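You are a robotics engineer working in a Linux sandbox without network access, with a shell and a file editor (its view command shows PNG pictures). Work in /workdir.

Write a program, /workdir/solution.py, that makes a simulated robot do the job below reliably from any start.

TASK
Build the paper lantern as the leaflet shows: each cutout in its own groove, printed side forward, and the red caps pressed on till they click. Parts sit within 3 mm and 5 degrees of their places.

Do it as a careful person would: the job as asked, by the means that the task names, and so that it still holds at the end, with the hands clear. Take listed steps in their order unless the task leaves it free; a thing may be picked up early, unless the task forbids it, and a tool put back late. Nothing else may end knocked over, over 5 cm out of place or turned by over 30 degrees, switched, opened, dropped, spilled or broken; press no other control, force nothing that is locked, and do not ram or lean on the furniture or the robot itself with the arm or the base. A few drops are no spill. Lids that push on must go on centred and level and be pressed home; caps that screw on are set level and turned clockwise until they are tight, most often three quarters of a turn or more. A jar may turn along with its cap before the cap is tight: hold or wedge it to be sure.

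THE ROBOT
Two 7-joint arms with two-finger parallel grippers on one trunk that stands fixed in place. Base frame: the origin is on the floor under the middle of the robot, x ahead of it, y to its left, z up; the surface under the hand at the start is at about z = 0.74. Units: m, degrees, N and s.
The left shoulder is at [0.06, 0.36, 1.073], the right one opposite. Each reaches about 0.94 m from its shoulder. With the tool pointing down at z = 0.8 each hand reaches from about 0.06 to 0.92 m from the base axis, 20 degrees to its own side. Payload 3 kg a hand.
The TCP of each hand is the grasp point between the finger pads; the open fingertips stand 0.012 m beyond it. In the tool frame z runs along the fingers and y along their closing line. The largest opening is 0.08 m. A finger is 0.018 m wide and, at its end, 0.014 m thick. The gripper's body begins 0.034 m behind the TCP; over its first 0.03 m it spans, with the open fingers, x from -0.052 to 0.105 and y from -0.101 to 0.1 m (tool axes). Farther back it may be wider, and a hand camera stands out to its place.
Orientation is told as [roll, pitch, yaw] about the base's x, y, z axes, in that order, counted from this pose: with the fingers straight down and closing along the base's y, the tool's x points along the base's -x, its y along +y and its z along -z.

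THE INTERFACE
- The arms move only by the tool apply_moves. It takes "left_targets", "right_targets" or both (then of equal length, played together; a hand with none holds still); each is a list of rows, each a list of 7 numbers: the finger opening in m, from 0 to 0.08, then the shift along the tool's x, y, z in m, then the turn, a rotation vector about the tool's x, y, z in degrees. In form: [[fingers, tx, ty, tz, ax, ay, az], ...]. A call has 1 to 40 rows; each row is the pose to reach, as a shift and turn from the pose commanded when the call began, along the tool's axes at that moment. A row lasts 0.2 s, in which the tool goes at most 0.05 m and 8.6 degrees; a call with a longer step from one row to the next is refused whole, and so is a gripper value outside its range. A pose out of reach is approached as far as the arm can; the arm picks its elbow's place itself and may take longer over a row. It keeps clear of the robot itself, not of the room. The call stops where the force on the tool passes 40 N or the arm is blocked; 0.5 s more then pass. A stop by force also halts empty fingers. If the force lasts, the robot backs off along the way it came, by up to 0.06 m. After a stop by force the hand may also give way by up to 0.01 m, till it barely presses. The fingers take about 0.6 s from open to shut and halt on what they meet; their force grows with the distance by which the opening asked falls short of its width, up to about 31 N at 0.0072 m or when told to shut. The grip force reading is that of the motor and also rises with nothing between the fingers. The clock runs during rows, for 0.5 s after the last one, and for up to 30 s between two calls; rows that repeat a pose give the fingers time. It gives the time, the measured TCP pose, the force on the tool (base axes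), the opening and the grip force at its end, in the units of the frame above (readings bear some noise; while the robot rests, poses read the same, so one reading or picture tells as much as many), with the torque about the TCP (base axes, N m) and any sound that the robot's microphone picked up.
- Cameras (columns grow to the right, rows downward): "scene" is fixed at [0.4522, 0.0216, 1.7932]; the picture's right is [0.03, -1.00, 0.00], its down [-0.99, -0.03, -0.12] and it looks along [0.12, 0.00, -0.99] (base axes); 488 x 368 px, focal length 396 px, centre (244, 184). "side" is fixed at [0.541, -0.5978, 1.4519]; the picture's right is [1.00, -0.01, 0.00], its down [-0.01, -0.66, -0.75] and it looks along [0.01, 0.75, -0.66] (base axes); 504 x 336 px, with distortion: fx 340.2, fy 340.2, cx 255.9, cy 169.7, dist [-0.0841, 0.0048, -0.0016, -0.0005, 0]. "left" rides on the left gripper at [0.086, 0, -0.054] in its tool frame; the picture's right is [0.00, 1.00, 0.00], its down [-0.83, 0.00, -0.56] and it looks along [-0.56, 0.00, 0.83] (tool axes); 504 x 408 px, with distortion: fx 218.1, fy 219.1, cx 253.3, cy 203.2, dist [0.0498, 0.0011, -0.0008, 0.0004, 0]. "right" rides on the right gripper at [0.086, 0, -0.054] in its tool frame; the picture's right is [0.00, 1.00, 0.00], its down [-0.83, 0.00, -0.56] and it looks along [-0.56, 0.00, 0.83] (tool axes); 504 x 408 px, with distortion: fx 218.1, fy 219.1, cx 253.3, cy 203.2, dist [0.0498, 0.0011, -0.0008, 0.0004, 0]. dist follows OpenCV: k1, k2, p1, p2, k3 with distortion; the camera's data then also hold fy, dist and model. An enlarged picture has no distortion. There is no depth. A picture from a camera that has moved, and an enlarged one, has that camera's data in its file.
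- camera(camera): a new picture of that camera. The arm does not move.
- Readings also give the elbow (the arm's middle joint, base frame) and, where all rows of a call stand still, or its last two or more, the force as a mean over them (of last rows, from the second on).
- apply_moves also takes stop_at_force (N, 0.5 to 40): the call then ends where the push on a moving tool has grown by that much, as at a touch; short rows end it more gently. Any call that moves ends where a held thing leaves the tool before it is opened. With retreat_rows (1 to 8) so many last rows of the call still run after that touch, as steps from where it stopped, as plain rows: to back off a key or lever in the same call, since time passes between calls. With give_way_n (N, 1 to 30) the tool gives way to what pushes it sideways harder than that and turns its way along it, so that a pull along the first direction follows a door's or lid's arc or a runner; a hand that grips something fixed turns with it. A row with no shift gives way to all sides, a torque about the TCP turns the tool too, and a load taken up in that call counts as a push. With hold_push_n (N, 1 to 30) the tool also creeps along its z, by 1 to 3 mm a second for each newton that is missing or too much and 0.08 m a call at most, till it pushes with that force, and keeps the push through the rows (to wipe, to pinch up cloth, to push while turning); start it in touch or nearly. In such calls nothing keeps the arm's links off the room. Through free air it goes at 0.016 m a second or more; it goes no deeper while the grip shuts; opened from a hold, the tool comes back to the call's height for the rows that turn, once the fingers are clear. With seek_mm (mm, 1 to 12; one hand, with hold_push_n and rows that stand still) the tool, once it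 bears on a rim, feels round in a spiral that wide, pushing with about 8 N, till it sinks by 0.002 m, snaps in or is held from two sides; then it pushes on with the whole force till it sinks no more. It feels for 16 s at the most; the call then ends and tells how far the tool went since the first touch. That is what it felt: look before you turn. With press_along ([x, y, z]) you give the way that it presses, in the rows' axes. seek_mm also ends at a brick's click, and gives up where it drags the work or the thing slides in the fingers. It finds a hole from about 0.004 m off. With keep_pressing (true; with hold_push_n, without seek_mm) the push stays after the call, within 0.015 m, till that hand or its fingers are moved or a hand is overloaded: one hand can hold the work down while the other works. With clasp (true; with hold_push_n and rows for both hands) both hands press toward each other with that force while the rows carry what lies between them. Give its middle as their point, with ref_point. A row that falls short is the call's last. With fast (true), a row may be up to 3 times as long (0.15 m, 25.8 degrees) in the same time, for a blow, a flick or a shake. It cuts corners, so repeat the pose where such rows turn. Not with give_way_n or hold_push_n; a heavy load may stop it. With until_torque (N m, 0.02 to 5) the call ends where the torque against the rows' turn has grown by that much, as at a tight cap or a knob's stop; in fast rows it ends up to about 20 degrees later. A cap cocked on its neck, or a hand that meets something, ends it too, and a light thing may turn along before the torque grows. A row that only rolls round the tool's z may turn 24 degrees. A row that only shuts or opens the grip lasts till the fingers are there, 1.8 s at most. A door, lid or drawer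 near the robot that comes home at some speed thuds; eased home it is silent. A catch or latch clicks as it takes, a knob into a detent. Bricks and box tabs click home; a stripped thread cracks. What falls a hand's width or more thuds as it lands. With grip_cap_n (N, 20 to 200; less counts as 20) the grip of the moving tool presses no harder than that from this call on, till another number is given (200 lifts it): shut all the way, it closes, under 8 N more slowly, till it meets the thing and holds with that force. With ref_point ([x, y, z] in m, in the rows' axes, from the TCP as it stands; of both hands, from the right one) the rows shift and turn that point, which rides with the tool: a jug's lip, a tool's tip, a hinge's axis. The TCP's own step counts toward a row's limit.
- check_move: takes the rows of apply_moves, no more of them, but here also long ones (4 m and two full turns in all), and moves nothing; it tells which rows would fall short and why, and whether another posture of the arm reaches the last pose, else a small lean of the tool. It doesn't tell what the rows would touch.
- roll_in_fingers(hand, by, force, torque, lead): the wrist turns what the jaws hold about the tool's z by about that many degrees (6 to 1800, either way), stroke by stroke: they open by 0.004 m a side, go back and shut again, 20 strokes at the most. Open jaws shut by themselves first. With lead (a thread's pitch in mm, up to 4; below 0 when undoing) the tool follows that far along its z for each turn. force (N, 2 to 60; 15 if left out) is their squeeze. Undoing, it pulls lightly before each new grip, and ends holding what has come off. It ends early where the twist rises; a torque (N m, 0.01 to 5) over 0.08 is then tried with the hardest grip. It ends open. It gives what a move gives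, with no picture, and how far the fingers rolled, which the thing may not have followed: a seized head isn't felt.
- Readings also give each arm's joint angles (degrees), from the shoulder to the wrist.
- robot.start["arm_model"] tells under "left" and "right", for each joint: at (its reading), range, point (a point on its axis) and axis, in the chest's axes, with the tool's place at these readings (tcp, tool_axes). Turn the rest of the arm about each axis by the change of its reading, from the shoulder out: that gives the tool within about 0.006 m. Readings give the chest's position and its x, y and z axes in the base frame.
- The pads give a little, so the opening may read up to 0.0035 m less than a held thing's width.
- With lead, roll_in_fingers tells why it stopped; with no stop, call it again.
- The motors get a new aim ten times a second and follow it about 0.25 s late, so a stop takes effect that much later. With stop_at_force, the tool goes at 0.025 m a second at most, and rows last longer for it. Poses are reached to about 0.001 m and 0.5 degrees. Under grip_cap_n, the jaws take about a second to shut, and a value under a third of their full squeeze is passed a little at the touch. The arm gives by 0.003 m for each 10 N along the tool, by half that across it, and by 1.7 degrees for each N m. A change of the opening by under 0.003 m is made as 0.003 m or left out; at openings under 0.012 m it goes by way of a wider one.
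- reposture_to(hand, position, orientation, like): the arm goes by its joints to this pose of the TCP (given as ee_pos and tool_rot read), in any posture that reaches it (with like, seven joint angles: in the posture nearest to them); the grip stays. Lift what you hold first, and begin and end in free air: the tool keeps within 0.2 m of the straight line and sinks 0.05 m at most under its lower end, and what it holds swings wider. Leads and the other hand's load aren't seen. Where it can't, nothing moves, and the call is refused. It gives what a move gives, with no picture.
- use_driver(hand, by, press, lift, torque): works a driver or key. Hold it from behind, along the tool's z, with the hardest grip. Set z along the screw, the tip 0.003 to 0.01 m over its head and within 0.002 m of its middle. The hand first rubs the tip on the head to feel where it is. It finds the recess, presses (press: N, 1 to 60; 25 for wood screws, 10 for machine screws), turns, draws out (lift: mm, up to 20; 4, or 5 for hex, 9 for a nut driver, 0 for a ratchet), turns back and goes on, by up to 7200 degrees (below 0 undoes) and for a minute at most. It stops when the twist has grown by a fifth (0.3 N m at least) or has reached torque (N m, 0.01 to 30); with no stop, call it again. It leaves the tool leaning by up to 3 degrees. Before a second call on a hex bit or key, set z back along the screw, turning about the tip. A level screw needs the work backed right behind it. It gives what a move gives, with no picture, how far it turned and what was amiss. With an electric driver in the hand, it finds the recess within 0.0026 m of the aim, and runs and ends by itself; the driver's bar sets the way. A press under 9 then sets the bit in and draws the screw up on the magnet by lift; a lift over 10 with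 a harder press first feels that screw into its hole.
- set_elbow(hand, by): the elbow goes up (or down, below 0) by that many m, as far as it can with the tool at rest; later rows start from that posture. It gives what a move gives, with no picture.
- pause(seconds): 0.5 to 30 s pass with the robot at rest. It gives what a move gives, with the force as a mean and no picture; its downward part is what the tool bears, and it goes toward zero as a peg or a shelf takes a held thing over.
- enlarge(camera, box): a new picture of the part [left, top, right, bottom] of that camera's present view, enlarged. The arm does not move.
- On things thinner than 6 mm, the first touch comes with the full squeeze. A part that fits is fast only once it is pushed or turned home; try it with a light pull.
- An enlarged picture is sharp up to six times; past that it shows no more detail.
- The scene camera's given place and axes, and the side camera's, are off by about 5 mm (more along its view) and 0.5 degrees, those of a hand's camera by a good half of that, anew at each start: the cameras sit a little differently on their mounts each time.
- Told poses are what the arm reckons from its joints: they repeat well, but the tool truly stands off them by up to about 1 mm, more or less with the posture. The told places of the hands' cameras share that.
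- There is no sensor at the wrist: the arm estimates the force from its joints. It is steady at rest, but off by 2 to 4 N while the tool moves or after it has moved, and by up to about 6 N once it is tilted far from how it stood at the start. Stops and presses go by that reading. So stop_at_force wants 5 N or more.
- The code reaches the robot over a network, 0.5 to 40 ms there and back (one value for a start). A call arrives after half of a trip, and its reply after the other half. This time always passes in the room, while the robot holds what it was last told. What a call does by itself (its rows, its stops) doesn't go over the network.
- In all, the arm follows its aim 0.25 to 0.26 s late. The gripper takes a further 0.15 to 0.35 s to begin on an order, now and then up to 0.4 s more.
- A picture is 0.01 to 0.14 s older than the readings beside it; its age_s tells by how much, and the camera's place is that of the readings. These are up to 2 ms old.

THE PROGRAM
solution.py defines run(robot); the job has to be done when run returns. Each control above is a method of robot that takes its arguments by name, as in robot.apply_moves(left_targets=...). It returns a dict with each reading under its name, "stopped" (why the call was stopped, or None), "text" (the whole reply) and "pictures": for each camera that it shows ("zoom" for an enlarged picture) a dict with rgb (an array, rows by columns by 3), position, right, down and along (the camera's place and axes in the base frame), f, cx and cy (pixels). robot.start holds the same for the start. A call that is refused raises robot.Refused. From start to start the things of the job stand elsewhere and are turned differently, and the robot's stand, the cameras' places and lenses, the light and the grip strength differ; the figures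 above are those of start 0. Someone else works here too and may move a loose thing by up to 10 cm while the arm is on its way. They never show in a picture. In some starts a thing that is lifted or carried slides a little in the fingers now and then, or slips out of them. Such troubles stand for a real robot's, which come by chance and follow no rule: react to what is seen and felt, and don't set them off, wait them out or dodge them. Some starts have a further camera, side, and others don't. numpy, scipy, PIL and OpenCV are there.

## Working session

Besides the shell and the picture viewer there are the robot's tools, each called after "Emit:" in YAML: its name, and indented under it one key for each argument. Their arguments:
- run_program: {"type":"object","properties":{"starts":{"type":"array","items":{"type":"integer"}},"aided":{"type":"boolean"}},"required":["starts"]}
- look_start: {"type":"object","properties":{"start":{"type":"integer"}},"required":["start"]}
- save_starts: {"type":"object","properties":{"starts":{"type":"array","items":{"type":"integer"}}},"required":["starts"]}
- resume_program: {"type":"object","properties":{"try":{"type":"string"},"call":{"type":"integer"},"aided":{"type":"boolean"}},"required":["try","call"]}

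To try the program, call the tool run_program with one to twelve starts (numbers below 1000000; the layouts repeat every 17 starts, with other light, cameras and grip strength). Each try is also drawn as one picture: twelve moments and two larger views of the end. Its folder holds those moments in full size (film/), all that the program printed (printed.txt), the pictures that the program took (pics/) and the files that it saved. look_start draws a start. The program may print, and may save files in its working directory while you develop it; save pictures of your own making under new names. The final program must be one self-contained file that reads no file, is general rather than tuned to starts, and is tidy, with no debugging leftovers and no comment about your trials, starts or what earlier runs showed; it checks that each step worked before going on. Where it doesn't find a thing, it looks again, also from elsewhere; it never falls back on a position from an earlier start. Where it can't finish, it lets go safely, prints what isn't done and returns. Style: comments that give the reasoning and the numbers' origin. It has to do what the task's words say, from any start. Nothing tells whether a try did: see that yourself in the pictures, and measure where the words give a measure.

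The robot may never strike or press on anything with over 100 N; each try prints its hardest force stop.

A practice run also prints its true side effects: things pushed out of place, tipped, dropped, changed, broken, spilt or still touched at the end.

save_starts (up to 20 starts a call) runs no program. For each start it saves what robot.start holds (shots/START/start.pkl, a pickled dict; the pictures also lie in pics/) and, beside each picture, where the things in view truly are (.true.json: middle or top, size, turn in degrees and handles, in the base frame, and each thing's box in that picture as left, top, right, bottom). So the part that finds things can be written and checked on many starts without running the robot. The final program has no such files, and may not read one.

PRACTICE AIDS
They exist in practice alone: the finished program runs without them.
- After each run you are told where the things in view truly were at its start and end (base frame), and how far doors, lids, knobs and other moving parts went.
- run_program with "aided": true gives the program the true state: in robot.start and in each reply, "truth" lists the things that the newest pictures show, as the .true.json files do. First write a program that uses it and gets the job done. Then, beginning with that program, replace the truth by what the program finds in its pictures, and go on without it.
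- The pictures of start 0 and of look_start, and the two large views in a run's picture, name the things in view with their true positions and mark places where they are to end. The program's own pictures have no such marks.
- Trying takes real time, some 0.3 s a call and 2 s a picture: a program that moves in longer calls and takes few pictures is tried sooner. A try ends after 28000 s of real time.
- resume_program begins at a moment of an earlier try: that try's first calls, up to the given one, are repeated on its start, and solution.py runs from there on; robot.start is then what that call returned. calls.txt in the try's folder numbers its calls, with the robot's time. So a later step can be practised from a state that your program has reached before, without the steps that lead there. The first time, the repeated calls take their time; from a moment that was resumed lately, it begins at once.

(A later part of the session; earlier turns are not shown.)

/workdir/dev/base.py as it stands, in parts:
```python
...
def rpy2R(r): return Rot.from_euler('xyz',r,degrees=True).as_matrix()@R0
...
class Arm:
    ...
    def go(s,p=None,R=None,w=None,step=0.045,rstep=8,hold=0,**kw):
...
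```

View /workdir/v/a.png

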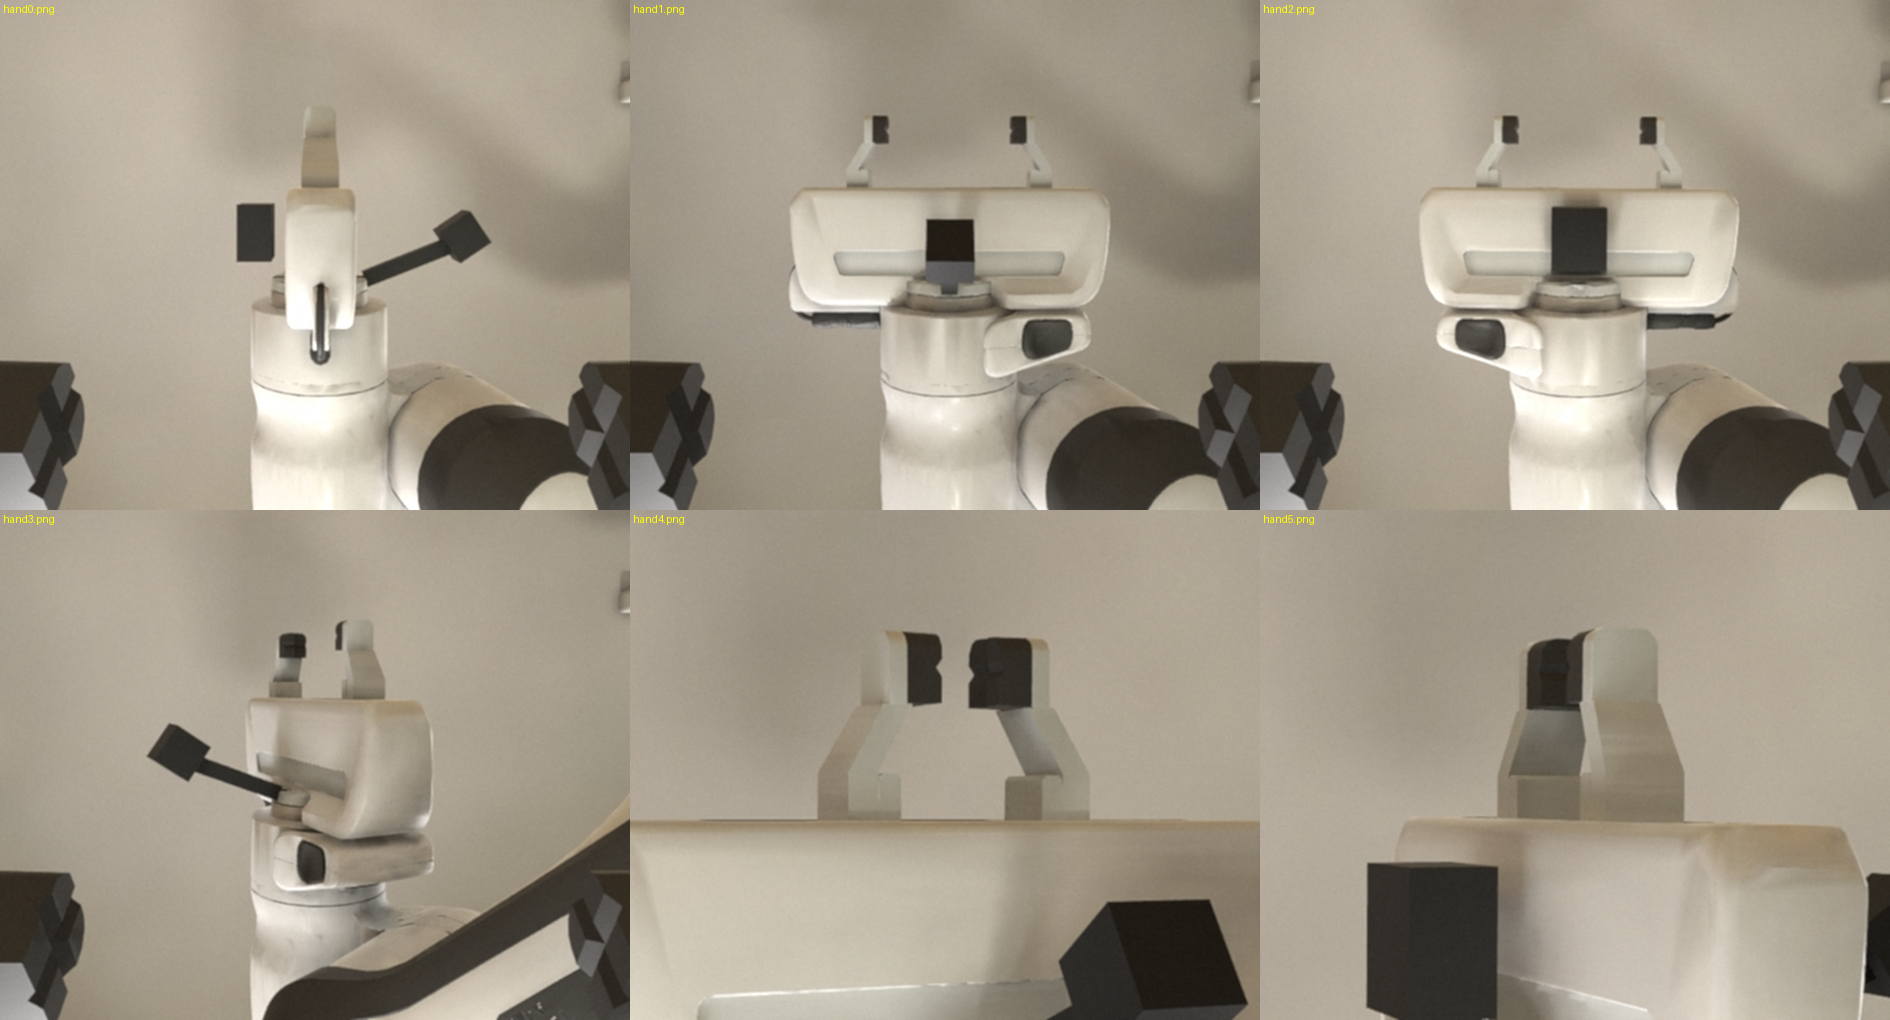

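```bash
cd /workdir; cat dev/base.py > solution.py; cat >> solution.py <<'E'
def show(tag,o,h):
    print(tag,o['stopped'],o[h+'_ee_pos'],o[h+'_tool_rot'],o[h+'_joint angles'],o[h+'_force'],o['time_s'],[l for l in o['text'].split('\n') if not l.startswith(('left_','right_','chest','time'))])
def run(robot):
    L=Arm(robot,'left'); Rr=Arm(robot,'right')
    o=L.go([0.7,0.45,1.0],rpy2R([0,0,90]));show('a',o,'left')
    o=L.go([0.8,0.45,0.93],rpy2R([0,0,90]));show('a',o,'left')
    for x in (0.82,0.83,0.835,0.84,0.845,0.85,0.855,0.86):
        o=L.go([x,0.45,0.93],hold=2); show(x,o,'left')
        L.p=np.array(o['left_ee_pos']); L.R=rpy2R(o['left_tool_rot'])
    o=L.go([0.75,0.45,0.93],rpy2R([0,0,90]));show('back',o,'left')
    for x in (0.84,0.845,0.85,0.855,0.858):
        try:
            o=robot.reposture_to(hand='left',position=[x,0.45,0.93],orientation=[0,0,90]); show(('rep',x),o,'left')
            o=robot.apply_moves(left_targets=[[0.08,0,0,0.01,0,0,0]]*3); show('  down',o,'left')
        except robot.Refused as e: print('refused',x,e)
    # speed of the roll, and the opening's steps
    for w in (0.02,0.012,0.008,0.006,0.004,0.003,0.002,0.005,0.009):
        o=robot.apply_moves(right_targets=[[w,0,0,0,0,0,0]]); print(w,o['right_width'],o['right_grasp_force'],o['time_s'])
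    for yaw in (45,90,110,130): 
        o=Rr.go(R=rpy2R([0,0,yaw])); show(('yaw',yaw),o,'right')
    o=robot.apply_moves(right_targets=[[0.08,0,0,0,0,0,0]]); show('still',o,'right')
    for yaw in (90,0,-90,-130,-160,-180,-200):
        o=Rr.go(R=rpy2R([0,0,yaw])); show(('yaw',yaw),o,'right')
    o=robot.apply_moves(right_targets=[[0.08,0,0,0,0,0,0]]); show('still',o,'right')
E
```

```text
(no output)
```

Emit:
run_program:
  starts: [3]
  aided: true

```text
start 3: the program ran to its end; ended at 58 s after 43 calls; force stops 0; side effects: none; picture: runs/005_start3/film.png
truly, at the start (base frame, m): lantern frame middle [0.594, 0.042, 0.815], turned -90.0 degrees; gate cutout middle [0.735, -0.2, 0.806], turned -90.0 degrees; fir cutout middle [0.695, 0.24, 0.806], turned -90.0 degrees; village cutout middle [0.775, -0.2, 0.806], turned -90.0 degrees; forest cutout middle [0.775, 0.24, 0.806], turned -90.0 degrees; mountain cutout middle [0.695, -0.2, 0.806], turned -90.0 degrees; star cutout middle [0.737, 0.24, 0.806], turned -90.0 degrees; diffuser sheet middle [0.815, 0.24, 0.806], turned -90.0 degrees; roof frame middle [0.537, 0.258, 0.763], turned 62.0 degrees; battery tealight middle [0.558, -0.145, 0.767], turned -134.0 degrees; battery tealight middle [0.539, -0.208, 0.767], turned 62.0 degrees; pin cap middle [0.61, -0.213, 0.758], turned 1.0 degrees; pin cap middle [0.653, -0.292, 0.758], turned -139.0 degrees; card stand middle [0.755, 0.24, 0.764], turned -90.0 degrees; project board middle [0.69, 0.02, 0.744], turned -90.0 degrees; card stand middle [0.735, -0.2, 0.764], turned -90.0 degrees
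truly, at the end (base frame, m): lantern frame middle [0.594, 0.042, 0.815], turned -90.0 degrees; gate cutout middle [0.735, -0.2, 0.806], turned -90.0 degrees; fir cutout middle [0.695, 0.24, 0.806], turned -90.0 degrees; village cutout middle [0.775, -0.2, 0.806], turned -90.0 degrees; forest cutout middle [0.775, 0.24, 0.806], turned -90.0 degrees; mountain cutout middle [0.695, -0.2, 0.806], turned -90.0 degrees; star cutout middle [0.737, 0.24, 0.806], turned -90.0 degrees; diffuser sheet middle [0.815, 0.24, 0.806], turned -90.0 degrees; roof frame middle [0.537, 0.258, 0.763], turned 62.0 degrees; battery tealight middle [0.558, -0.145, 0.767], turned -134.0 degrees; battery tealight middle [0.539, -0.208, 0.767], turned 62.0 degrees; pin cap middle [0.61, -0.213, 0.758], turned 1.0 degrees; pin cap middle [0.653, -0.292, 0.758], turned -139.0 degrees; thread spool middle [0.995, 0.545, 0.761], turned 90.0 degrees; card stand middle [0.755, 0.24, 0.764], turned -90.0 degrees; card stand middle [0.735, -0.2, 0.764], turned -90.0 degrees
00.0, -120.0]"]
('yaw', 110) None [0.5529, -0.3154, 1.0689] [0.1, 0.1, 110.1] [8.9, -8.7, -3.6, 128.9, -0.8, 59.9, -104.3] [0.5, 0.1, 0.6] 42.6 ["right joints allow a turn about the tool's z of: [220.0, -100.0]"]
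('yaw', 130) None [0.5529, -0.3156, 1.0688] [0.1, 0.1, 130.1] [10.2, -8.7, -4.8, 128.9, -1.0, 59.8, -124.1] [-0.3, -0.2, 1.4] 43.7 ["right joints allow a turn about the tool's z of: [240.0, -80.0]"]
still None [0.5529, -0.3155, 1.0689] [0.1, 0.1, 129.9] [10.2, -8.7, -4.8, 128.9, -1.0, 59.9, -123.9] [-0.3, -0.3, 1.5] 44.4 ["right joints allow a turn about the tool's z of: [240.0, -80.0]"]
('yaw', 90) None [0.5528, -0.3151, 1.0689] [0.2, 0.1, 89.7] [7.6, -8.7, -2.3, 128.8, -0.5, 60.0, -84.1] [1.8, 0.6, 0.8] 46.1 ["right joints allow a turn about the tool's z of: [200.0, -120.0]"]
('yaw', 0) None [0.5531, -0.3156, 1.0692] [0.1, 0.0, -0.3] [1.7, -8.7, 3.3, 128.9, 0.7, 59.9, 4.9] [0.9, 0.6, 0.3] 49.0 ["right joints allow a turn about the tool's z of: [110.0, -210.0]"]
('yaw', -90) None [0.5531, -0.3159, 1.0694] [0.1, -0.1, -90.2] [-4.2, -8.9, 9.1, 128.9, 1.5, 59.8, 94.2] [0.7, -0.7, 1.7] 52.0 ["right joints allow a turn about the tool's z of: [20.0, -300.0]"]
('yaw', -130) None [0.5528, -0.316, 1.0688] [-0.4, 0.1, -129.9] [-64.4, -21.5, 64.5, 128.0, 22.1, 63.6, 118.1] [0.3, -1.0, 0.8] 53.9 ["right joints allow a turn about the tool's z of: [20.0, -340.0]"]
('yaw', -160) None [0.5533, -0.3151, 1.0689] [0.2, 0.1, -159.9] [-93.7, -75.5, 68.7, 122.9, 66.1, 99.0, 118.7] [-0.3, -1.3, 1.4] 55.3 ["right joints allow a turn about the tool's z of: [0.0, -360.0]"]
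('yaw', -180) None [0.5518, -0.3172, 1.0694] [0.0, -0.1, -165.7] [-105.6, -98.7, 58.9, 121.4, 80.7, 121.1, 118.5] [0.1, 0.7, -0.1] 56.2 ['right hand out of reach, approached as far as the arm can: row 2 (row 2: joint 2, 7 at its end (1 is at the shoulder); short by 0.002 m and 7.0 degrees)', "right joints allow a turn about the tool's z of: [0.0, -360.0]"]
('yaw', -200) None [0.5517, -0.3181, 1.0697] [-0.1, -0.1, -165.7] [-105.6, -98.6, 58.9, 121.5, 80.6, 121.1, 118.4] [-0.3, 1.2, -0.2] 56.9 ['right hand out of reach, approached as far as the arm can: row 1 (row 1: joint 2, 7 at its end (1 is at the shoulder); short by 0.001 m and 7.0 degrees)', "right joints allow a turn about the tool's z of: [0.0, -360.0]"]
still None [0.5517, -0.318, 1.0697] [-0.1, -0.1, -165.7] [-105.6, -98.6, 58.9, 121.5, 80.6, 121.1, 118.4] [-0.2, 1.5, -0.3] 57.6 ["right joints allow a turn about the tool's z of: [0.0, -360.0]"]
```

```bash
cd /workdir/runs; cut -c1-420 005*/printed.txt
```

```text
a None [0.7003, 0.4501, 0.9995] [0.3, 0.2, 90.0] [2.0, 21.3, -11.3, 100.8, 4.9, 58.7, 78.9] [-0.3, -0.8, -0.4] 3.0 ["left joints allow a turn about the tool's z of: [300.0, -40.0]"]
a None [0.8, 0.4504, 0.9307] [0.3, 0.1, 89.8] [-0.3, 44.8, -9.6, 72.9, 7.6, 63.2, 79.2] [1.2, -0.7, -0.1] 4.1 ["left joints allow a turn about the tool's z of: [310.0, -50.0]"]
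0.82 None [0.8203, 0.4496, 0.9297] [0.1, 0.1, 89.8] [-0.9, 49.7, -9.3, 64.4, 7.8, 66.6, 79.7] [0.1, -0.7, -1.2] 5.2 ["left joints allow a turn about the tool's z of: [310.0, -40.0]"]
0.83 None [0.8299, 0.4502, 0.9299] [0.2, 0.1, 89.8] [-1.4, 52.6, -9.2, 59.2, 7.9, 68.9, 79.9] [-0.5, 0.6, -0.8] 6.3 ["left joints allow a turn about the tool's z of: [310.0, -40.0]"]
0.835 None [0.8348, 0.45, 0.9299] [0.1, 0.1, 89.8] [-1.6, 54.2, -9.1, 56.4, 7.9, 70.1, 80.1] [-0.8, 0.2, -1.0] 7.4 ["left joints allow a turn about the tool's z of: [300.0, -40.0]"]
0.84 None [0.8401, 0.4501, 0.9303] [0.2, 0.1, 89.8] [-1.9, 56.1, -9.0, 53.0, 8.0, 71.6, 80.3] [0.5, 0.1, -2.2] 8.5 ["left joints allow a turn about the tool's z of: [300.0, -40.0]"]
0.845 None [0.8446, 0.4498, 0.9299] [0.2, 0.1, 89.8] [-2.1, 58.0, -8.9, 49.5, 8.0, 73.1, 80.5] [-1.5, -0.7, -0.9] 9.7 ["left joints allow a turn about the tool's z of: [300.0, -40.0]"]
0.85 None [0.8499, 0.45, 0.9299] [0.2, 0.1, 89.8] [-2.6, 60.6, -8.8, 44.7, 8.0, 75.3, 80.8] [-0.2, -1.3, -0.2] 10.8 ["left joints allow a turn about the tool's z of: [300.0, -40.0]"]
0.855 None [0.8552, 0.4502, 0.9299] [0.2, 0.1, 89.8] [-3.2, 64.3, -8.6, 38.0, 8.0, 78.3, 81.2] [0.8, -1.0, 0.0] 11.9 ["left joints allow a turn about the tool's z of: [300.0, -40.0]"]
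0.86 None [0.8594, 0.4497, 0.9302] [0.0, 0.1, 89.8] [-4.4, 70.9, -7.5, 25.7, 7.2, 83.6, 82.1] [-2.4, -0.4, -0.4] 13.2 ["left joints allow a turn about the tool's z of: [290.0, -30.0]"]
back None [0.7512, 0.4492, 0.9302] [0.1, 0.1, 90.3] [-2.4, 34.5, -6.1, 90.2, 4.3, 55.6, 80.5] [-0.6, 0.0, -1.1] 15.5 ["left joints allow a turn about the tool's z of: [320.0, -50.0]"]
('rep', 0.84) None [0.8407, 0.4502, 0.9295] [0.1, 0.0, 89.9] [-2.1, 56.3, -8.6, 52.5, 7.4, 71.7, 80.7] [-0.7, -1.1, -0.5] 17.4 []
  down None [0.8405, 0.4496, 0.9196] [0.1, 0.0, 89.9] [-2.0, 56.7, -8.5, 53.4, 7.5, 70.5, 80.7] [0.3, 0.2, 0.1] 19.3 ["left joints allow a turn about the tool's z of: [300.0, -40.0]"]
('rep', 0.845) None [0.8453, 0.4501, 0.9298] [0.1, 0.0, 89.9] [-2.4, 58.2, -8.5, 49.1, 7.5, 73.3, 80.9] [-0.5, 0.1, -2.9] 20.1 []
  down None [0.8453, 0.4502, 0.9201] [0.1, 0.0, 89.9] [-2.4, 58.6, -8.5, 49.7, 7.5, 72.1, 80.8] [-1.3, -1.6, -0.5] 21.2 ["left joints allow a turn about the tool's z of: [300.0, -40.0]"]
('rep', 0.85) None [0.8495, 0.4499, 0.9299] [0.1, 0.0, 89.9] [-2.7, 60.3, -8.4, 45.3, 7.5, 74.9, 81.1] [1.0, 0.6, -1.0] 22.1 []
  down None [0.8496, 0.4501, 0.9203] [0.1, 0.0, 89.9] [-2.6, 60.7, -8.4, 46.0, 7.5, 73.8, 81.0] [-0.7, -0.6, 0.4] 23.2 ["left joints allow a turn about the tool's z of: [300.0, -40.0]"]
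('rep', 0.855) None [0.8552, 0.4508, 0.9301] [0.1, -0.1, 90.0] [-3.3, 64.1, -8.2, 38.4, 7.5, 78.0, 81.5] [-1.1, 2.4, -2.2] 24.1 []
  down None [0.855, 0.4502, 0.92] [0.1, 0.0, 89.9] [-3.1, 63.9, -8.2, 40.1, 7.6, 76.4, 81.4] [1.2, -0.6, -1.1] 25.2 ["left joints allow a turn about the tool's z of: [300.0, -40.0]"]
('rep', 0.858) None [0.8577, 0.4499, 0.9295] [0.1, 0.0, 89.9] [-3.7, 66.9, -8.1, 33.3, 7.5, 80.2, 81.8] [-0.6, 0.2, -1.2] 26.1 []
  down None [0.8577, 0.4497, 0.9199] [0.1, 0.0, 89.9] [-3.5, 66.3, -8.1, 35.7, 7.5, 78.4, 81.6] [0.2, -0.3, -1.1] 27.2 ["left joints allow a turn about the tool's z of: [300.0, -40.0]"]
0.02 0.0201 0.1 28.8
0.012 0.0122 0.0 29.9
0.008 0.0082 0.0 30.8
0.006 0.0063 0.0 32.1
0.004 0.0047 0.0 33.5
0.003 0.0047 0.1 34.2
0.002 0.0029 0.1 35.6
0.005 0.0055 0.1 36.8
0.009 0.0091 0.0 38.0
('yaw', 45) None [0.5531, -0.3159, 1.0692] [0.1, 0.1, 45.2] [4.6, -8.7, 0.5, 128.8, 0.1, 59.9, -40.1] [0.9, -0.8, 0.2] 39.8 ["right joints allow a turn about the tool's z of: [160.0, -170.0]"]
('yaw', 90) None [0.553, -0.3151, 1.069] [0.1, 0.1, 90.1] [7.6, -8.7, -2.3, 128.8, -0.5, 60.0, -84.5] [0.7, -0.6, 1.1] 41.5 ["right joints allow a turn about the tool's z of: [200.0, -120.0]"]
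('yaw', 110) None [0.5529, -0.3154, 1.0689] [0.1, 0.1, 110.1] [8.9, -8.7, -3.6, 128.9, -0.8, 59.9, -104.3] [0.5, 0.1, 0.6] 42.6 ["right joints allow a turn about the tool's z of: [220.0, -100.0]"]
('yaw', 130) None [0.5529, -0.3156, 1.0688] [0.1, 0.1, 130.1] [10.2, -8.7, -4.8, 128.9, -1.0, 59.8, -124.1] [-0.3, -0.2, 1.4] 43.7 ["right joints allow a turn about the tool's z of: [240.0, -80.0]"]
still None [0.5529, -0.3155, 1.0689] [0.1, 0.1, 129.9] [10.2, -8.7, -4.8, 128.9, -1.0, 59.9, -123.9] [-0.3, -0.3, 1.5] 44.4 ["right joints allow a turn about the tool's z of: [240.0, -80.0]"]
('yaw', 90) None [0.5528, -0.3151, 1.0689] [0.2, 0.1, 89.7] [7.6, -8.7, -2.3, 128.8, -0.5, 60.0, -84.1] [1.8, 0.6, 0.8] 46.1 ["right joints allow a turn about the tool's z of: [200.0, -120.0]"]
('yaw', 0) None [0.5531, -0.3156, 1.0692] [0.1, 0.0, -0.3] [1.7, -8.7, 3.3, 128.9, 0.7, 59.9, 4.9] [0.9, 0.6, 0.3] 49.0 ["right joints allow a turn about the tool's z of: [110.0, -210.0]"]
('yaw', -90) None [0.5531, -0.3159, 1.0694] [0.1, -0.1, -90.2] [-4.2, -8.9, 9.1, 128.9, 1.5, 59.8, 94.2] [0.7, -0.7, 1.7] 52.0 ["right joints allow a turn about the tool's z of: [20.0, -300.0]"]
('yaw', -130) None [0.5528, -0.316, 1.0688] [-0.4, 0.1, -129.9] [-64.4, -21.5, 64.5, 128.0, 22.1, 63.6, 118.1] [0.3, -1.0, 0.8] 53.9 ["right joints allow a turn about the tool's z of: [20.0, -340.0]"]
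('yaw', -160) None [0.5533, -0.3151, 1.0689] [0.2, 0.1, -159.9] [-93.7, -75.5, 68.7, 122.9, 66.1, 99.0, 118.7] [-0.3, -1.3, 1.4] 55.3 ["right joints allow a turn about the tool's z of: [0.0, -360.0]"]
('yaw', -180) None [0.5518, -0.3172, 1.0694] [0.0, -0.1, -165.7] [-105.6, -98.7, 58.9, 121.4, 80.7, 121.1, 118.5] [0.1, 0.7, -0.1] 56.2 ['right hand out of reach, approached as far as the arm can: row 2 (row 2: joint 2, 7 at its end (1 is at the shoulder); short by 0.002 m and 7.0 degrees)', "right joints allow a turn about the tool's z of: [0.0, -360.0]"]
('yaw', -200) None [0.5517, -0.3181, 1.0697] [-0.1, -0.1, -165.7] [-105.6, -98.6, 58.9, 121.5, 80.6, 121.1, 118.4] [-0.3, 1.2, -0.2] 56.9 ['right hand out of reach, approached as far as the arm can: row 1 (row 1: joint 2, 7 at its end (1 is at the shoulder); short by 0.001 m and 7.0 degrees)', "right joints allow a turn about the tool's z of: [0.0, -360.0]"]
still None [0.5517, -0.318, 1.0697] [-0.1, -0.1, -165.7] [-105.6, -98.6, 58.9, 121.5, 80.6, 121.1, 118.4] [-0.2, 1.5, -0.3] 57.6 ["right joints allow a turn about the tool's z of: [0.0, -360.0]"]
```

```bash
cd /workdir; cat > dev/reach.py <<'E'
import json,glob,numpy as np
from scipy.spatial.transform import Rotation as Rot
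def rz(a): return Rot.from_euler('z',a,degrees=True).as_matrix()
def truth(s):
    seen={}
    for f in glob.glob(f'/workdir/shots/{s}/pics/*.true.json'):
        for t in json.load(open(f))['things']:
            if 'size' in t: seen[(t['name'],tuple(t['centre']))]=t
    return list(seen.values())
SH={'left':np.array([.06,.36,1.073]),'right':np.array([.06,-.36,1.073])}
def slack(h,p,R):
    v=R.T@(p-0.207*R[:,2]-SH[h]); r=np.hypot(v[0],v[1])
    ang=np.degrees(np.arctan2(-v[1],-v[0]))  # yaw - az
    q7=ang if h=='left' else -ang
    if q7>135: q7-=360
    return 0.7194-np.hypot(r-.088,v[2]), min(119-q7,q7+209)
if __name__=='__main__':
  order=['diffuser','star','mountain','forest','village','fir','gate']
  for s in range(17):
    T=truth(s); F=[t for t in T if t['name']=='lantern frame'][0]
    Rf=rz(F['yaw']); of=np.array(F['centre'])+Rf@[0,-0.028,0]
    out=[]
    for i,n in enumerate(order):
        C=[t for t in T if t['name'].startswith(n)][0]; Rc=rz(C['yaw'])
        g=of+Rf@[0,0.045-0.015*i,0]
        best=None
        for h in SH:
          for sg in (1,-1):
            for off in (0,.01,-.01,.02,-.02,.03,-.03,.04,-.04,.05,-.05):
              for lean in (0,10,-10,20,30):
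                G=np.diag([sg,-sg,-1.])@Rot.from_euler('y',lean,degrees=True).as_matrix()
                a=np.array([*C['centre'][:2],.89])+Rc@[off*sg,0,0]; b=np.array([*g[:2],.98])+Rf@[off*sg,0,0]
                s1,q1=slack(h,a,Rc@G); s2,q2=slack(h,b,Rf@G)
                if min(q1,q2)<8: continue
                cost=abs(off)*100+abs(lean)*.3+max(0,.01-s2)*3000+max(0,.003-s1)*1500
                if best is None or cost<best[0]: best=(cost,h[0],sg,off,lean,round(s1*1000),round(s2*1000))
        if best[0]>0: out.append((n,)+best[1:])
    print(s,F['centre'][:2],F['yaw'],out)
E
python3 dev/reach.py
```

```text
0 [0.642, 0.12] -90.0 []
1 [0.595, 0.012] -17.0 []
2 [0.543, 0.064] 92.0 []
3 [0.594, 0.042] -90.0 []
4 [0.677, 0.064] -112.0 [('diffuser', 'l', 1, 0, 10, 1, 98)]
5 [0.593, 0.017] 162.0 []
6 [0.6, 0.103] 12.0 [('diffuser', 'l', 1, 0, 10, 1, 237)]
7 [0.568, 0.041] 13.0 []
8 [0.642, 0.12] -90.0 []
9 [0.595, 0.12] -19.0 []
10 [0.692, 0.12] -90.0 [('diffuser', 'l', 1, 0, 0, 2, 105), ('village', 'r', 1, 0.02, 0, 5, 50)]
11 [0.545, 0.254] 103.0 [('mountain', 'l', -1, -0.04, 0, 23, 299), ('village', 'l', 1, 0, 30, 21, 208), ('gate', 'l', -1, -0.02, 0, 1, 238)]
12 [0.642, 0.17] -90.0 []
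13 [0.596, 0.118] 167.0 [('diffuser', 'l', 1, 0, 10, 1, 165)]
14 [0.642, 0.068] -89.0 []
15 [0.642, 0.12] -90.0 []
16 [0.579, 0.107] -86.0 []
```

```bash
cd /workdir; cat > dev/tri.py <<'E'
import pickle,numpy as np
D='/workdir/runs/003_start0/'
def ray(pic,u,v):
    d=pic['along']+pic['right']*(u-pic['cx'])/pic['f']+pic['down']*(v-pic['cy'])/pic['f']; return pic['position'],d
def atz(name,u,v,z,ox=0,oy=0,s=1.25,ax=2):
    pic=pickle.load(open(name+'.pkl','rb')); o,d=ray(pic,(u-ox)/s,(v-oy)/s); return np.round(1000*(o+d*(z-o[ax])/d[ax]),1)
if __name__=='__main__':
    for n,u,v,z in [('baseL',177,414,.756),('baseR',452,414,.756),('basefront',300,160,.756),('ringL',216,378,.761),('ringL',285,378,.761),('ringLin',221,378,.761),('ringtop',250,343,.761),('ringbot',250,412,.761),('ringR',345,378,.761),('ringR',413,378,.761),
        ('wall',121,135,.862),('wall',511,138,.862),('wall',511,375,.862),('wallin',151,135,.862),('wallin',481,138,.862),('rib',164,135,.862),('rib',468,138,.862),('pin',122,257,.882),('pin',509,259,.882),('ribfoot',211,240,.756),('ribfoot',420,240,.756)]:
        print(n,atz(D+'top_z',u,v,z))
    for n,u,v,z in [('c',908,47,.752),('c',1124,133,.752),('c',985,489,.752),('c',767,403,.752),('hole',1009,108,.752),('hole',883,427,.752),('holeedge',1001,108,.752),('in',908,94,.752),('in',1093,168,.752),('in',797,368,.752),('mid',866,204,.752),('mid',843,260,.752),('knob',917,273,.778),('knob',974,273,.778)]:
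        print(n,atz(D+'roof_z',u,v,z,630,0))
    for n,u,v in [('tl',1318,989),('tr',1872,989),('bl',1361,619),('win',1358,927),('post',1394,679),('post',1434,679),('post',1396,692),('post',1772,679)]:
        print(n,atz(D+'standR_z',u,v,.694 if n!='post' else .679,1260,510,ax=0))
    H='/workdir/runs/004_start0/'
    for n,u,v in [('tip',303,107),('tip',335,107),('body',287,190),('body',355,190),('bodytop',355,328),('box',237,204),('box',274,261),('cam',433,229),('cam',466,210),('cam',491,241),('cam',458,263),('l7',252,305),('l7',387,305),('l7',252,382),('stalk',364,277)]:
        p=atz(H+'hand0',u,v,.22,0,0,ax=1); print(n,-(p[0]-549.5),-(p[2]-1119.5))
    for n,u,v in [('pad',873,116),('pad',888,116),('pad',888,143),('fin',865,116),('knee',847,172),('base',847,187),('base',870,187),('body',790,205),('body',803,188),('body',1110,205),('bodytop',803,303),('padR',1010,116)]:
        p=atz(H+'hand1',u,v,.22,630,0,ax=1); print(n,-(p[0]-549.5),-(p[2]-1119.5))
E
python3 dev/tri.py
```

```text
baseL [735.2  26.5 756. ]
baseR [735.1 212.1 756. ]
basefront [563.8 109.4 756. ]
ringL [709.2  53.8 761. ]
ringL [709.2  99.7 761. ]
ringLin [709.2  57.2 761. ]
ringtop [685.9  76.4 761. ]
ringbot [731.8  76.4 761. ]
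ringR [709.1 139.6 761. ]
ringR [709.1 184.8 761. ]
wall [563.9  30.1 862. ]
wall [565.1 209.9 862. ]
wall [674.5 210.2 862. ]
wallin [563.9  43.9 862. ]
wallin [565.1 196.1 862. ]
rib [563.9  49.9 862. ]
rib [565.1 190.1 862. ]
pin [618.5  38.3 882. ]
pin [619.1 201.4 882. ]
ribfoot [617.8  49.5 756. ]
ribfoot [617.6 190.3 756. ]
c [433.3 325.8 752. ]
c [474.6 429.4 752. ]
c [646.1 362.7 752. ]
c [604.6 257.7 752. ]
hole [462.6 374.2 752. ]
hole [616.2 313.6 752. ]
holeedge [462.6 370.4 752. ]
in [455.9 325.8 752. ]
in [491.4 414.6 752. ]
in [587.7 272.2 752. ]
mid [508.7 305.5 752. ]
mid [535.6 294.4 752. ]
knob [536.2 331.6 778. ]
knob [536.2 356.  778. ]
tl [ 694.  -174.   858.3]
tr [694.  -24.2 858.4]
bl [ 694.  -174.3  754.3]
win [ 694.  -164.8  844.3]
post [ 679.  -158.8  780.5]
post [ 679.  -146.2  780.5]
post [ 679.  -157.8  784.5]
post [679.  -39.3 780.7]
tip -10.0 18.90000000000009
tip 10.899999999999977 18.90000000000009
body -20.399999999999977 -35.40000000000009
body 24.0 -35.40000000000009
bodytop 24.100000000000023 -125.70000000000005
box -53.10000000000002 -44.59999999999991
box -28.899999999999977 -81.90000000000009
cam 75.10000000000002 -60.90000000000009
cam 96.60000000000002 -48.40000000000009
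cam 113.0 -68.70000000000005
cam 91.39999999999998 -83.09999999999991
l7 -43.299999999999955 -110.70000000000005
l7 45.0 -110.59999999999991
l7 -43.299999999999955 -161.0999999999999
stalk 30.0 -92.29999999999995
pad -49.299999999999955 13.0
pad -39.5 13.0
pad -39.5 -4.7000000000000455
fin -54.5 13.0
knee -66.29999999999995 -23.700000000000045
base -66.29999999999995 -33.5
base -51.200000000000045 -33.5
body -103.60000000000002 -45.299999999999955
body -95.10000000000002 -34.09999999999991
body 105.69999999999999 -45.200000000000045
bodytop -95.10000000000002 -109.40000000000009
padR 40.30000000000001 13.0
```

```bash
mkdir -p /workdir/src; cd /workdir/src; cat > 10_geometry.py <<'E'
# ----------------------------------------------------------------------------------------------
# Poses: 4 x 4 matrices, metres and degrees
# ----------------------------------------------------------------------------------------------

MM = 0.001
UP = np.array([0.0, 0.0, 1.0])
FINGERS_DOWN = np.diag([-1.0, 1.0, -1.0])    # the tool's axes at roll = pitch = yaw = 0


def pose(position=(0, 0, 0), rotation=None):
    T = np.eye(4)
    T[:3, 3] = position
    if rotation is not None:
        T[:3, :3] = rotation
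    return T


def turn(rotvec):
    """Rotation matrix of a rotation vector in degrees."""
    return cv2.Rodrigues(np.radians(np.asarray(rotvec, float)))[0]


def rotvec(R):
    return Rotation.from_matrix(R[:3, :3]).as_rotvec(degrees=True)


def inverse(T):
    return pose(-T[:3, :3].T @ T[:3, 3], T[:3, :3].T)


def apply(T, points):
    return np.asarray(points) @ T[:3, :3].T + T[:3, 3]


def shifted(T, shift):
    """T moved along the base's axes."""
    return pose(T[:3, 3] + shift, T[:3, :3])


def upright(x, y, z, yaw=0.0):
    return pose((x, y, z), turn((0, 0, yaw)))


def heading(T):
    """Direction of a pose's x axis, seen from above."""
    return np.degrees(np.arctan2(T[1, 0], T[0, 0]))


def angle_between(a, b):
    return np.degrees(np.arctan2(np.linalg.norm(np.cross(a, b)), np.dot(a, b)))


def gap(A, B):
    """Distance and angle between two poses."""
    return np.linalg.norm(A[:3, 3] - B[:3, 3]), np.linalg.norm(rotvec(A[:3, :3].T @ B[:3, :3]))


def unit(v):
    v = np.asarray(v, float)
    return v / np.maximum(np.linalg.norm(v, axis=-1, keepdims=True), 1e-12)


def wrap(angle):
    return (angle + 180.0) % 360.0 - 180.0


def swing(a, b):
    """The smallest rotation that takes direction a to direction b."""
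    return turn(unit(np.cross(a, b)) * angle_between(a, b))


# ----------------------------------------------------------------------------------------------
# Shapes: unions of convex solids. They give the edges to look for, what hides what, and clearance
# ----------------------------------------------------------------------------------------------

class Solid:
    """A convex solid, lofted through loops of equally many corners (mm)."""

    def __init__(self, loops, drawn=True):
        V = np.asarray(loops, float) * MM
        rings, n = V.shape[:2]
        self.corners = V.reshape(-1, 3)
        self.drawn = drawn
        middle = self.corners.mean(0)
        nxt = np.roll(V, -1, axis=1)
        sides = np.cross(nxt[1:] - V[:-1], V[1:] - nxt[:-1]).reshape(-1, 3)
        ends = [np.cross(loop, np.roll(loop, -1, axis=0)).sum(0) for loop in (V[0], V[-1])]
        self.normals = unit(np.vstack([sides] + ends))
        on_face = np.vstack([V[:-1].reshape(-1, 3), V[0, 0], V[-1, 0]])
        self.normals *= np.sign(np.sum(self.normals * (on_face - middle), 1))[:, None]
        self.offsets = np.sum(self.normals * on_face, 1)
        self.middle, self.radius = middle, np.linalg.norm(self.corners - middle, axis=1).max()
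        # Each edge: its two corners and the two faces that meet in it.
        bottom, top = (rings - 1) * n, (rings - 1) * n + 1
        edges = []
        for r in range(rings):
            for i in range(n):
                edges.append((r * n + i, r * n + (i + 1) % n,
                              (r - 1) * n + i if r else bottom, r * n + i if r < rings - 1 else top))
                if r < rings - 1:
                    edges.append((r * n + i, (r + 1) * n + i, r * n + (i - 1) % n, r * n + i))
        self.edges = np.array(edges)

    def outside(self, points):
        """How far outside each point lies (a lower bound; negative inside)."""
        return (points @ self.normals.T - self.offsets).max(-1)

    def hides(self, eye, points, grow):
        """Which lines of sight from the eye to the points pass through the solid, grown by so much."""
        rays = points - eye
        t = np.clip((rays @ (self.middle - eye)) / np.sum(rays * rays, 1), 0, 1)
        hit = np.linalg.norm(eye + t[:, None] * rays - self.middle, axis=1) < self.radius + 2 * abs(grow)
        room = self.offsets + grow - self.normals @ eye
        speed = rays[hit] @ self.normals.T
        speed[np.abs(speed) < 1e-12] = 1e-12
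        t = room / speed
        enter = np.where(speed < 0, t, 0).max(1)
        leave = np.where(speed > 0, t, 1).min(1)
        hit[hit] = enter < leave
        return hit


def rectangle(x0, x1, y0, y1, z):
    return [(x0, y0, z), (x1, y0, z), (x1, y1, z), (x0, y1, z)]


def box(x0, x1, y0, y1, z0, z1, drawn=True):
    return Solid([rectangle(x0, x1, y0, y1, z0), rectangle(x0, x1, y0, y1, z1)], drawn)


def lathe(profile, x=0.0, y=0.0, sides=32, drawn=True):
    """A solid of revolution about an upright axis; the profile lists (radius, height)."""
    a = np.arange(sides) * 2 * np.pi / sides
    return Solid([np.c_[x + r * np.cos(a), y + r * np.sin(a), np.full(sides, z)] for r, z in profile], drawn)


class Shape:
    """Solids, plus level circles (x, y, z, radius; mm) for the rims of holes."""

    def __init__(self, solids, circles=()):
        self.solids = solids
        parts = [(s.corners[s.edges[:, 0]], s.corners[s.edges[:, 1]],
                  s.normals[s.edges[:, 2]], s.normals[s.edges[:, 3]]) for s in solids if s.drawn]
        a = np.arange(33) * 2 * np.pi / 32
        ring = np.c_[np.cos(a), np.sin(a), 0 * a]
        for x, y, z, r in circles:
            points = (ring * r + (x, y, z)) * MM
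            parts.append((points[:-1], points[1:], np.tile(UP, (32, 1)), -ring[:-1]))
        if parts:
            self.a, self.b, self.n1, self.n2 = (np.vstack(p) for p in zip(*parts))
            self.sharp = np.sum(self.n1 * self.n2, 1) < np.cos(np.radians(40))
        corners = np.vstack([s.corners for s in solids])
        self.low, self.high = corners.min(0), corners.max(0)
        self.bounds = np.array(list(itertools.product(*zip(self.low, self.high))))

    def outside(self, points):
        return np.min([s.outside(points) for s in self.solids], 0)

    def hides(self, eye, points, grow):
        hidden = np.zeros(len(points), bool)
        for s in self.solids:
            hidden |= s.hides(eye, points, grow)
        return hidden

    def outline(self, eye, spacing):
        """Points on the creases and silhouettes that show from the eye: (points, edge numbers)."""
        front1 = np.sum(self.n1 * (eye - self.a), 1) > 0
        front2 = np.sum(self.n2 * (eye - self.a), 1) > 0
        shown = np.flatnonzero((front1 != front2) | (front1 & self.sharp))
        a, b = self.a[shown], self.b[shown]
        seen_length = np.linalg.norm(np.cross(unit(a - eye), unit(b - eye)), axis=1)
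        counts = np.clip(np.round(seen_length / spacing), 1, 80).astype(int)
        edge = np.repeat(shown, counts)
        along = np.concatenate([(np.arange(c) + 0.5) / c for c in counts])
        points = self.a[edge] + along[:, None] * (self.b[edge] - self.a[edge])
        # An edge that touches a neighbouring solid is a seam or a shadowed corner, no clean edge.
        touching = np.sum([s.outside(points) < 0.05 * MM for s in self.solids], 0) > 1
        keep = ~touching & ~self.hides(eye, points, -0.1 * MM)
        return points[keep], edge[keep]
E
cat > 00_head.py <<'E'
import itertools

import cv2
import numpy as np
from scipy import fft, ndimage
from scipy.spatial.transform import Rotation


E
cd /workdir; python3 - <<'E'
import pickle,numpy as np,sys
sys.path.insert(0,'dev')
from base import rpy2R
from scipy.spatial.transform import Rotation as Rot
for h in ('left','right'):
  P=[];Q=[]
  for s in range(17):
    st=pickle.load(open(f'shots/{s}/start.pkl','rb')); p=st['pictures'][h]; m=st['arm_model'][h]
    R=np.array(m['tool_axes']).T; t=np.array(m['tcp'])+[0,0,1.073]
    P.append(R.T@(p['position']-t)); Q.append(R.T@np.c_[p['right'],p['down'],p['along']])
  P=np.array(P)*1000;Q=np.array(Q)
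  print(h,P.mean(0).round(2),P.std(0).round(2)); print(Q.mean(0).round(4),Q.std(0).round(4))
  P=[]
  for s in range(17):
    st=pickle.load(open(f'shots/{s}/start.pkl','rb')); p=st['pictures'][h]
    P.append(rpy2R(st[h+'_tool_rot']).T@(p['position']-st[h+'_ee_pos']))
  P=np.array(P)*1000;print(h,P.mean(0).round(2),P.std(0).round(2))
E
```

```text
left [ 86.     0.2  -53.81] [1.17 0.72 0.18]
[[ 2.000e-04 -8.269e-01 -5.623e-01]
 [ 1.000e+00 -1.000e-04  5.000e-04]
 [-4.000e-04 -5.623e-01  8.269e-01]] [[0.0012 0.0006 0.0009]
 [0.     0.0011 0.0011]
 [0.0009 0.0009 0.0006]]
left [ 85.98   0.13 -53.79] [1.15 0.69 0.16]
right [ 86.     0.1  -54.29] [0.44 0.47 0.07]
[[ 2.000e-04 -8.269e-01 -5.624e-01]
 [ 1.000e+00 -1.000e-04  4.000e-04]
 [-4.000e-04 -5.624e-01  8.269e-01]] [[0.0012 0.0006 0.0009]
 [0.     0.0011 0.0011]
 [0.0009 0.0009 0.0006]]
right [ 8.606e+01  5.000e-02 -5.431e+01] [0.42 0.46 0.12]
```

```bash
cd /workdir; python3 - <<'E'
import pickle,numpy as np,sys
sys.path.insert(0,'dev')
from base import rpy2R
from scipy.spatial.transform import Rotation as Rot
M=np.array([[0,-.8269,-.5624],[1,0,0],[0,-.5624,.8269]])
def f(p,pos,rot):
    R=rpy2R(rot); C=np.c_[p['right'],p['down'],p['along']]
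    return ((R.T@(p['position']-pos))*1000).round(2), Rot.from_matrix(M.T@R.T@C).as_rotvec(degrees=True).round(2)
for s in range(8):
    st=pickle.load(open(f'shots/{s}/start.pkl','rb'))
    out=[]
    for h in ('left','right'):
        p=st['pictures'][h]; m=st['arm_model'][h]; R=np.array(m['tool_axes']).T;C=np.c_[p['right'],p['down'],p['along']]
        out+=[f(p,st[h+'_ee_pos'],st[h+'_tool_rot'])[0],Rot.from_matrix(M.T@R.T@C).as_rotvec(degrees=True).round(2)]
    print(s,*out)
D='runs/003_start0/'
for n,pos,rot in [('top',[0.6396, 0.1202, 0.9995],[0.1, 34.0, 0.1]),('in',[0.6101, 0.1404, 0.93],[-0.1, 0.1, 90.1]),('front',[0.5, 0.1198, 0.8599],[0.1, -25.1, 0.0])]:
    for suf in ('','_z'):
        p=pickle.load(open(D+n+suf+'.pkl','rb')); print(n+suf,*f(p,pos,rot),p['position'],p['along'])
E
```

```text
0 [ 84.71  -0.5  -53.95] [-0.01 -0.02  0.06] [ 85.6  -0.4 -54.5] [-0.02 -0.04  0.07]
1 [ 86.9   1.  -53.9] [-0.1  -0.09  0.04] [ 86.2    0.85 -54.3 ] [-0.08 -0.09  0.05]
2 [ 84.7   -0.15 -53.9 ] [0.   0.05 0.04] [ 85.5   -0.15 -54.3 ] [0.01 0.06 0.07]
3 [ 85.   -0.2 -53.8] [ 0.05  0.06 -0.04] [ 86.   -0.3 -54.3] [ 0.06  0.03 -0.03]
4 [ 87.49   0.59 -53.85] [ 0.03  0.11 -0.09] [ 86.3    0.65 -54.3 ] [ 0.02  0.09 -0.09]
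5 [ 8.51e+01  5.00e-02 -5.38e+01] [ 0.08  0.04 -0.06] [ 85.7   -0.25 -54.05] [ 0.09  0.07 -0.07]
6 [ 84.7    0.09 -53.9 ] [-0.    0.02  0.11] [ 85.31  -0.1  -54.35] [0.   0.03 0.1 ]
7 [ 85.6    1.35 -54.  ] [ 0.07 -0.02  0.04] [ 85.9   0.6 -54.4] [ 0.09 -0.02  0.03]
top [ 84.53  -0.34 -54.68] [ 0.01 -0.01  0.04] [0.6001 0.1197 1.0921] [ 0.0036  0.0013 -1.    ]
top_z [ 84.39  -0.34 -55.01] [-0.05 -0.03 -0.02] [0.6004 0.1197 1.0923] [ 4.8e-03  9.0e-04 -1.0e+00]
in [ 86.6   -1.44 -53.95] [-0.   -0.03  0.07] [0.6116 0.0539 0.9841] [ 0.0009  0.561  -0.8278]
in_z [ 86.6   -1.44 -53.95] [-0.   -0.04  0.09] [0.6116 0.0539 0.9841] [ 0.0011  0.561  -0.8278]
front [ 84.89  -0.11 -53.35] [ 0.02 -0.06  0.04] [0.4005 0.1196 0.8722] [ 8.599e-01  5.000e-04 -5.105e-01]
front_z [ 8.489e+01 -1.000e-02 -5.335e+01] [ 0.03 -0.05  0.04] [0.4005 0.1197 0.8722] [ 8.598e-01  6.000e-04 -5.107e-01]
```

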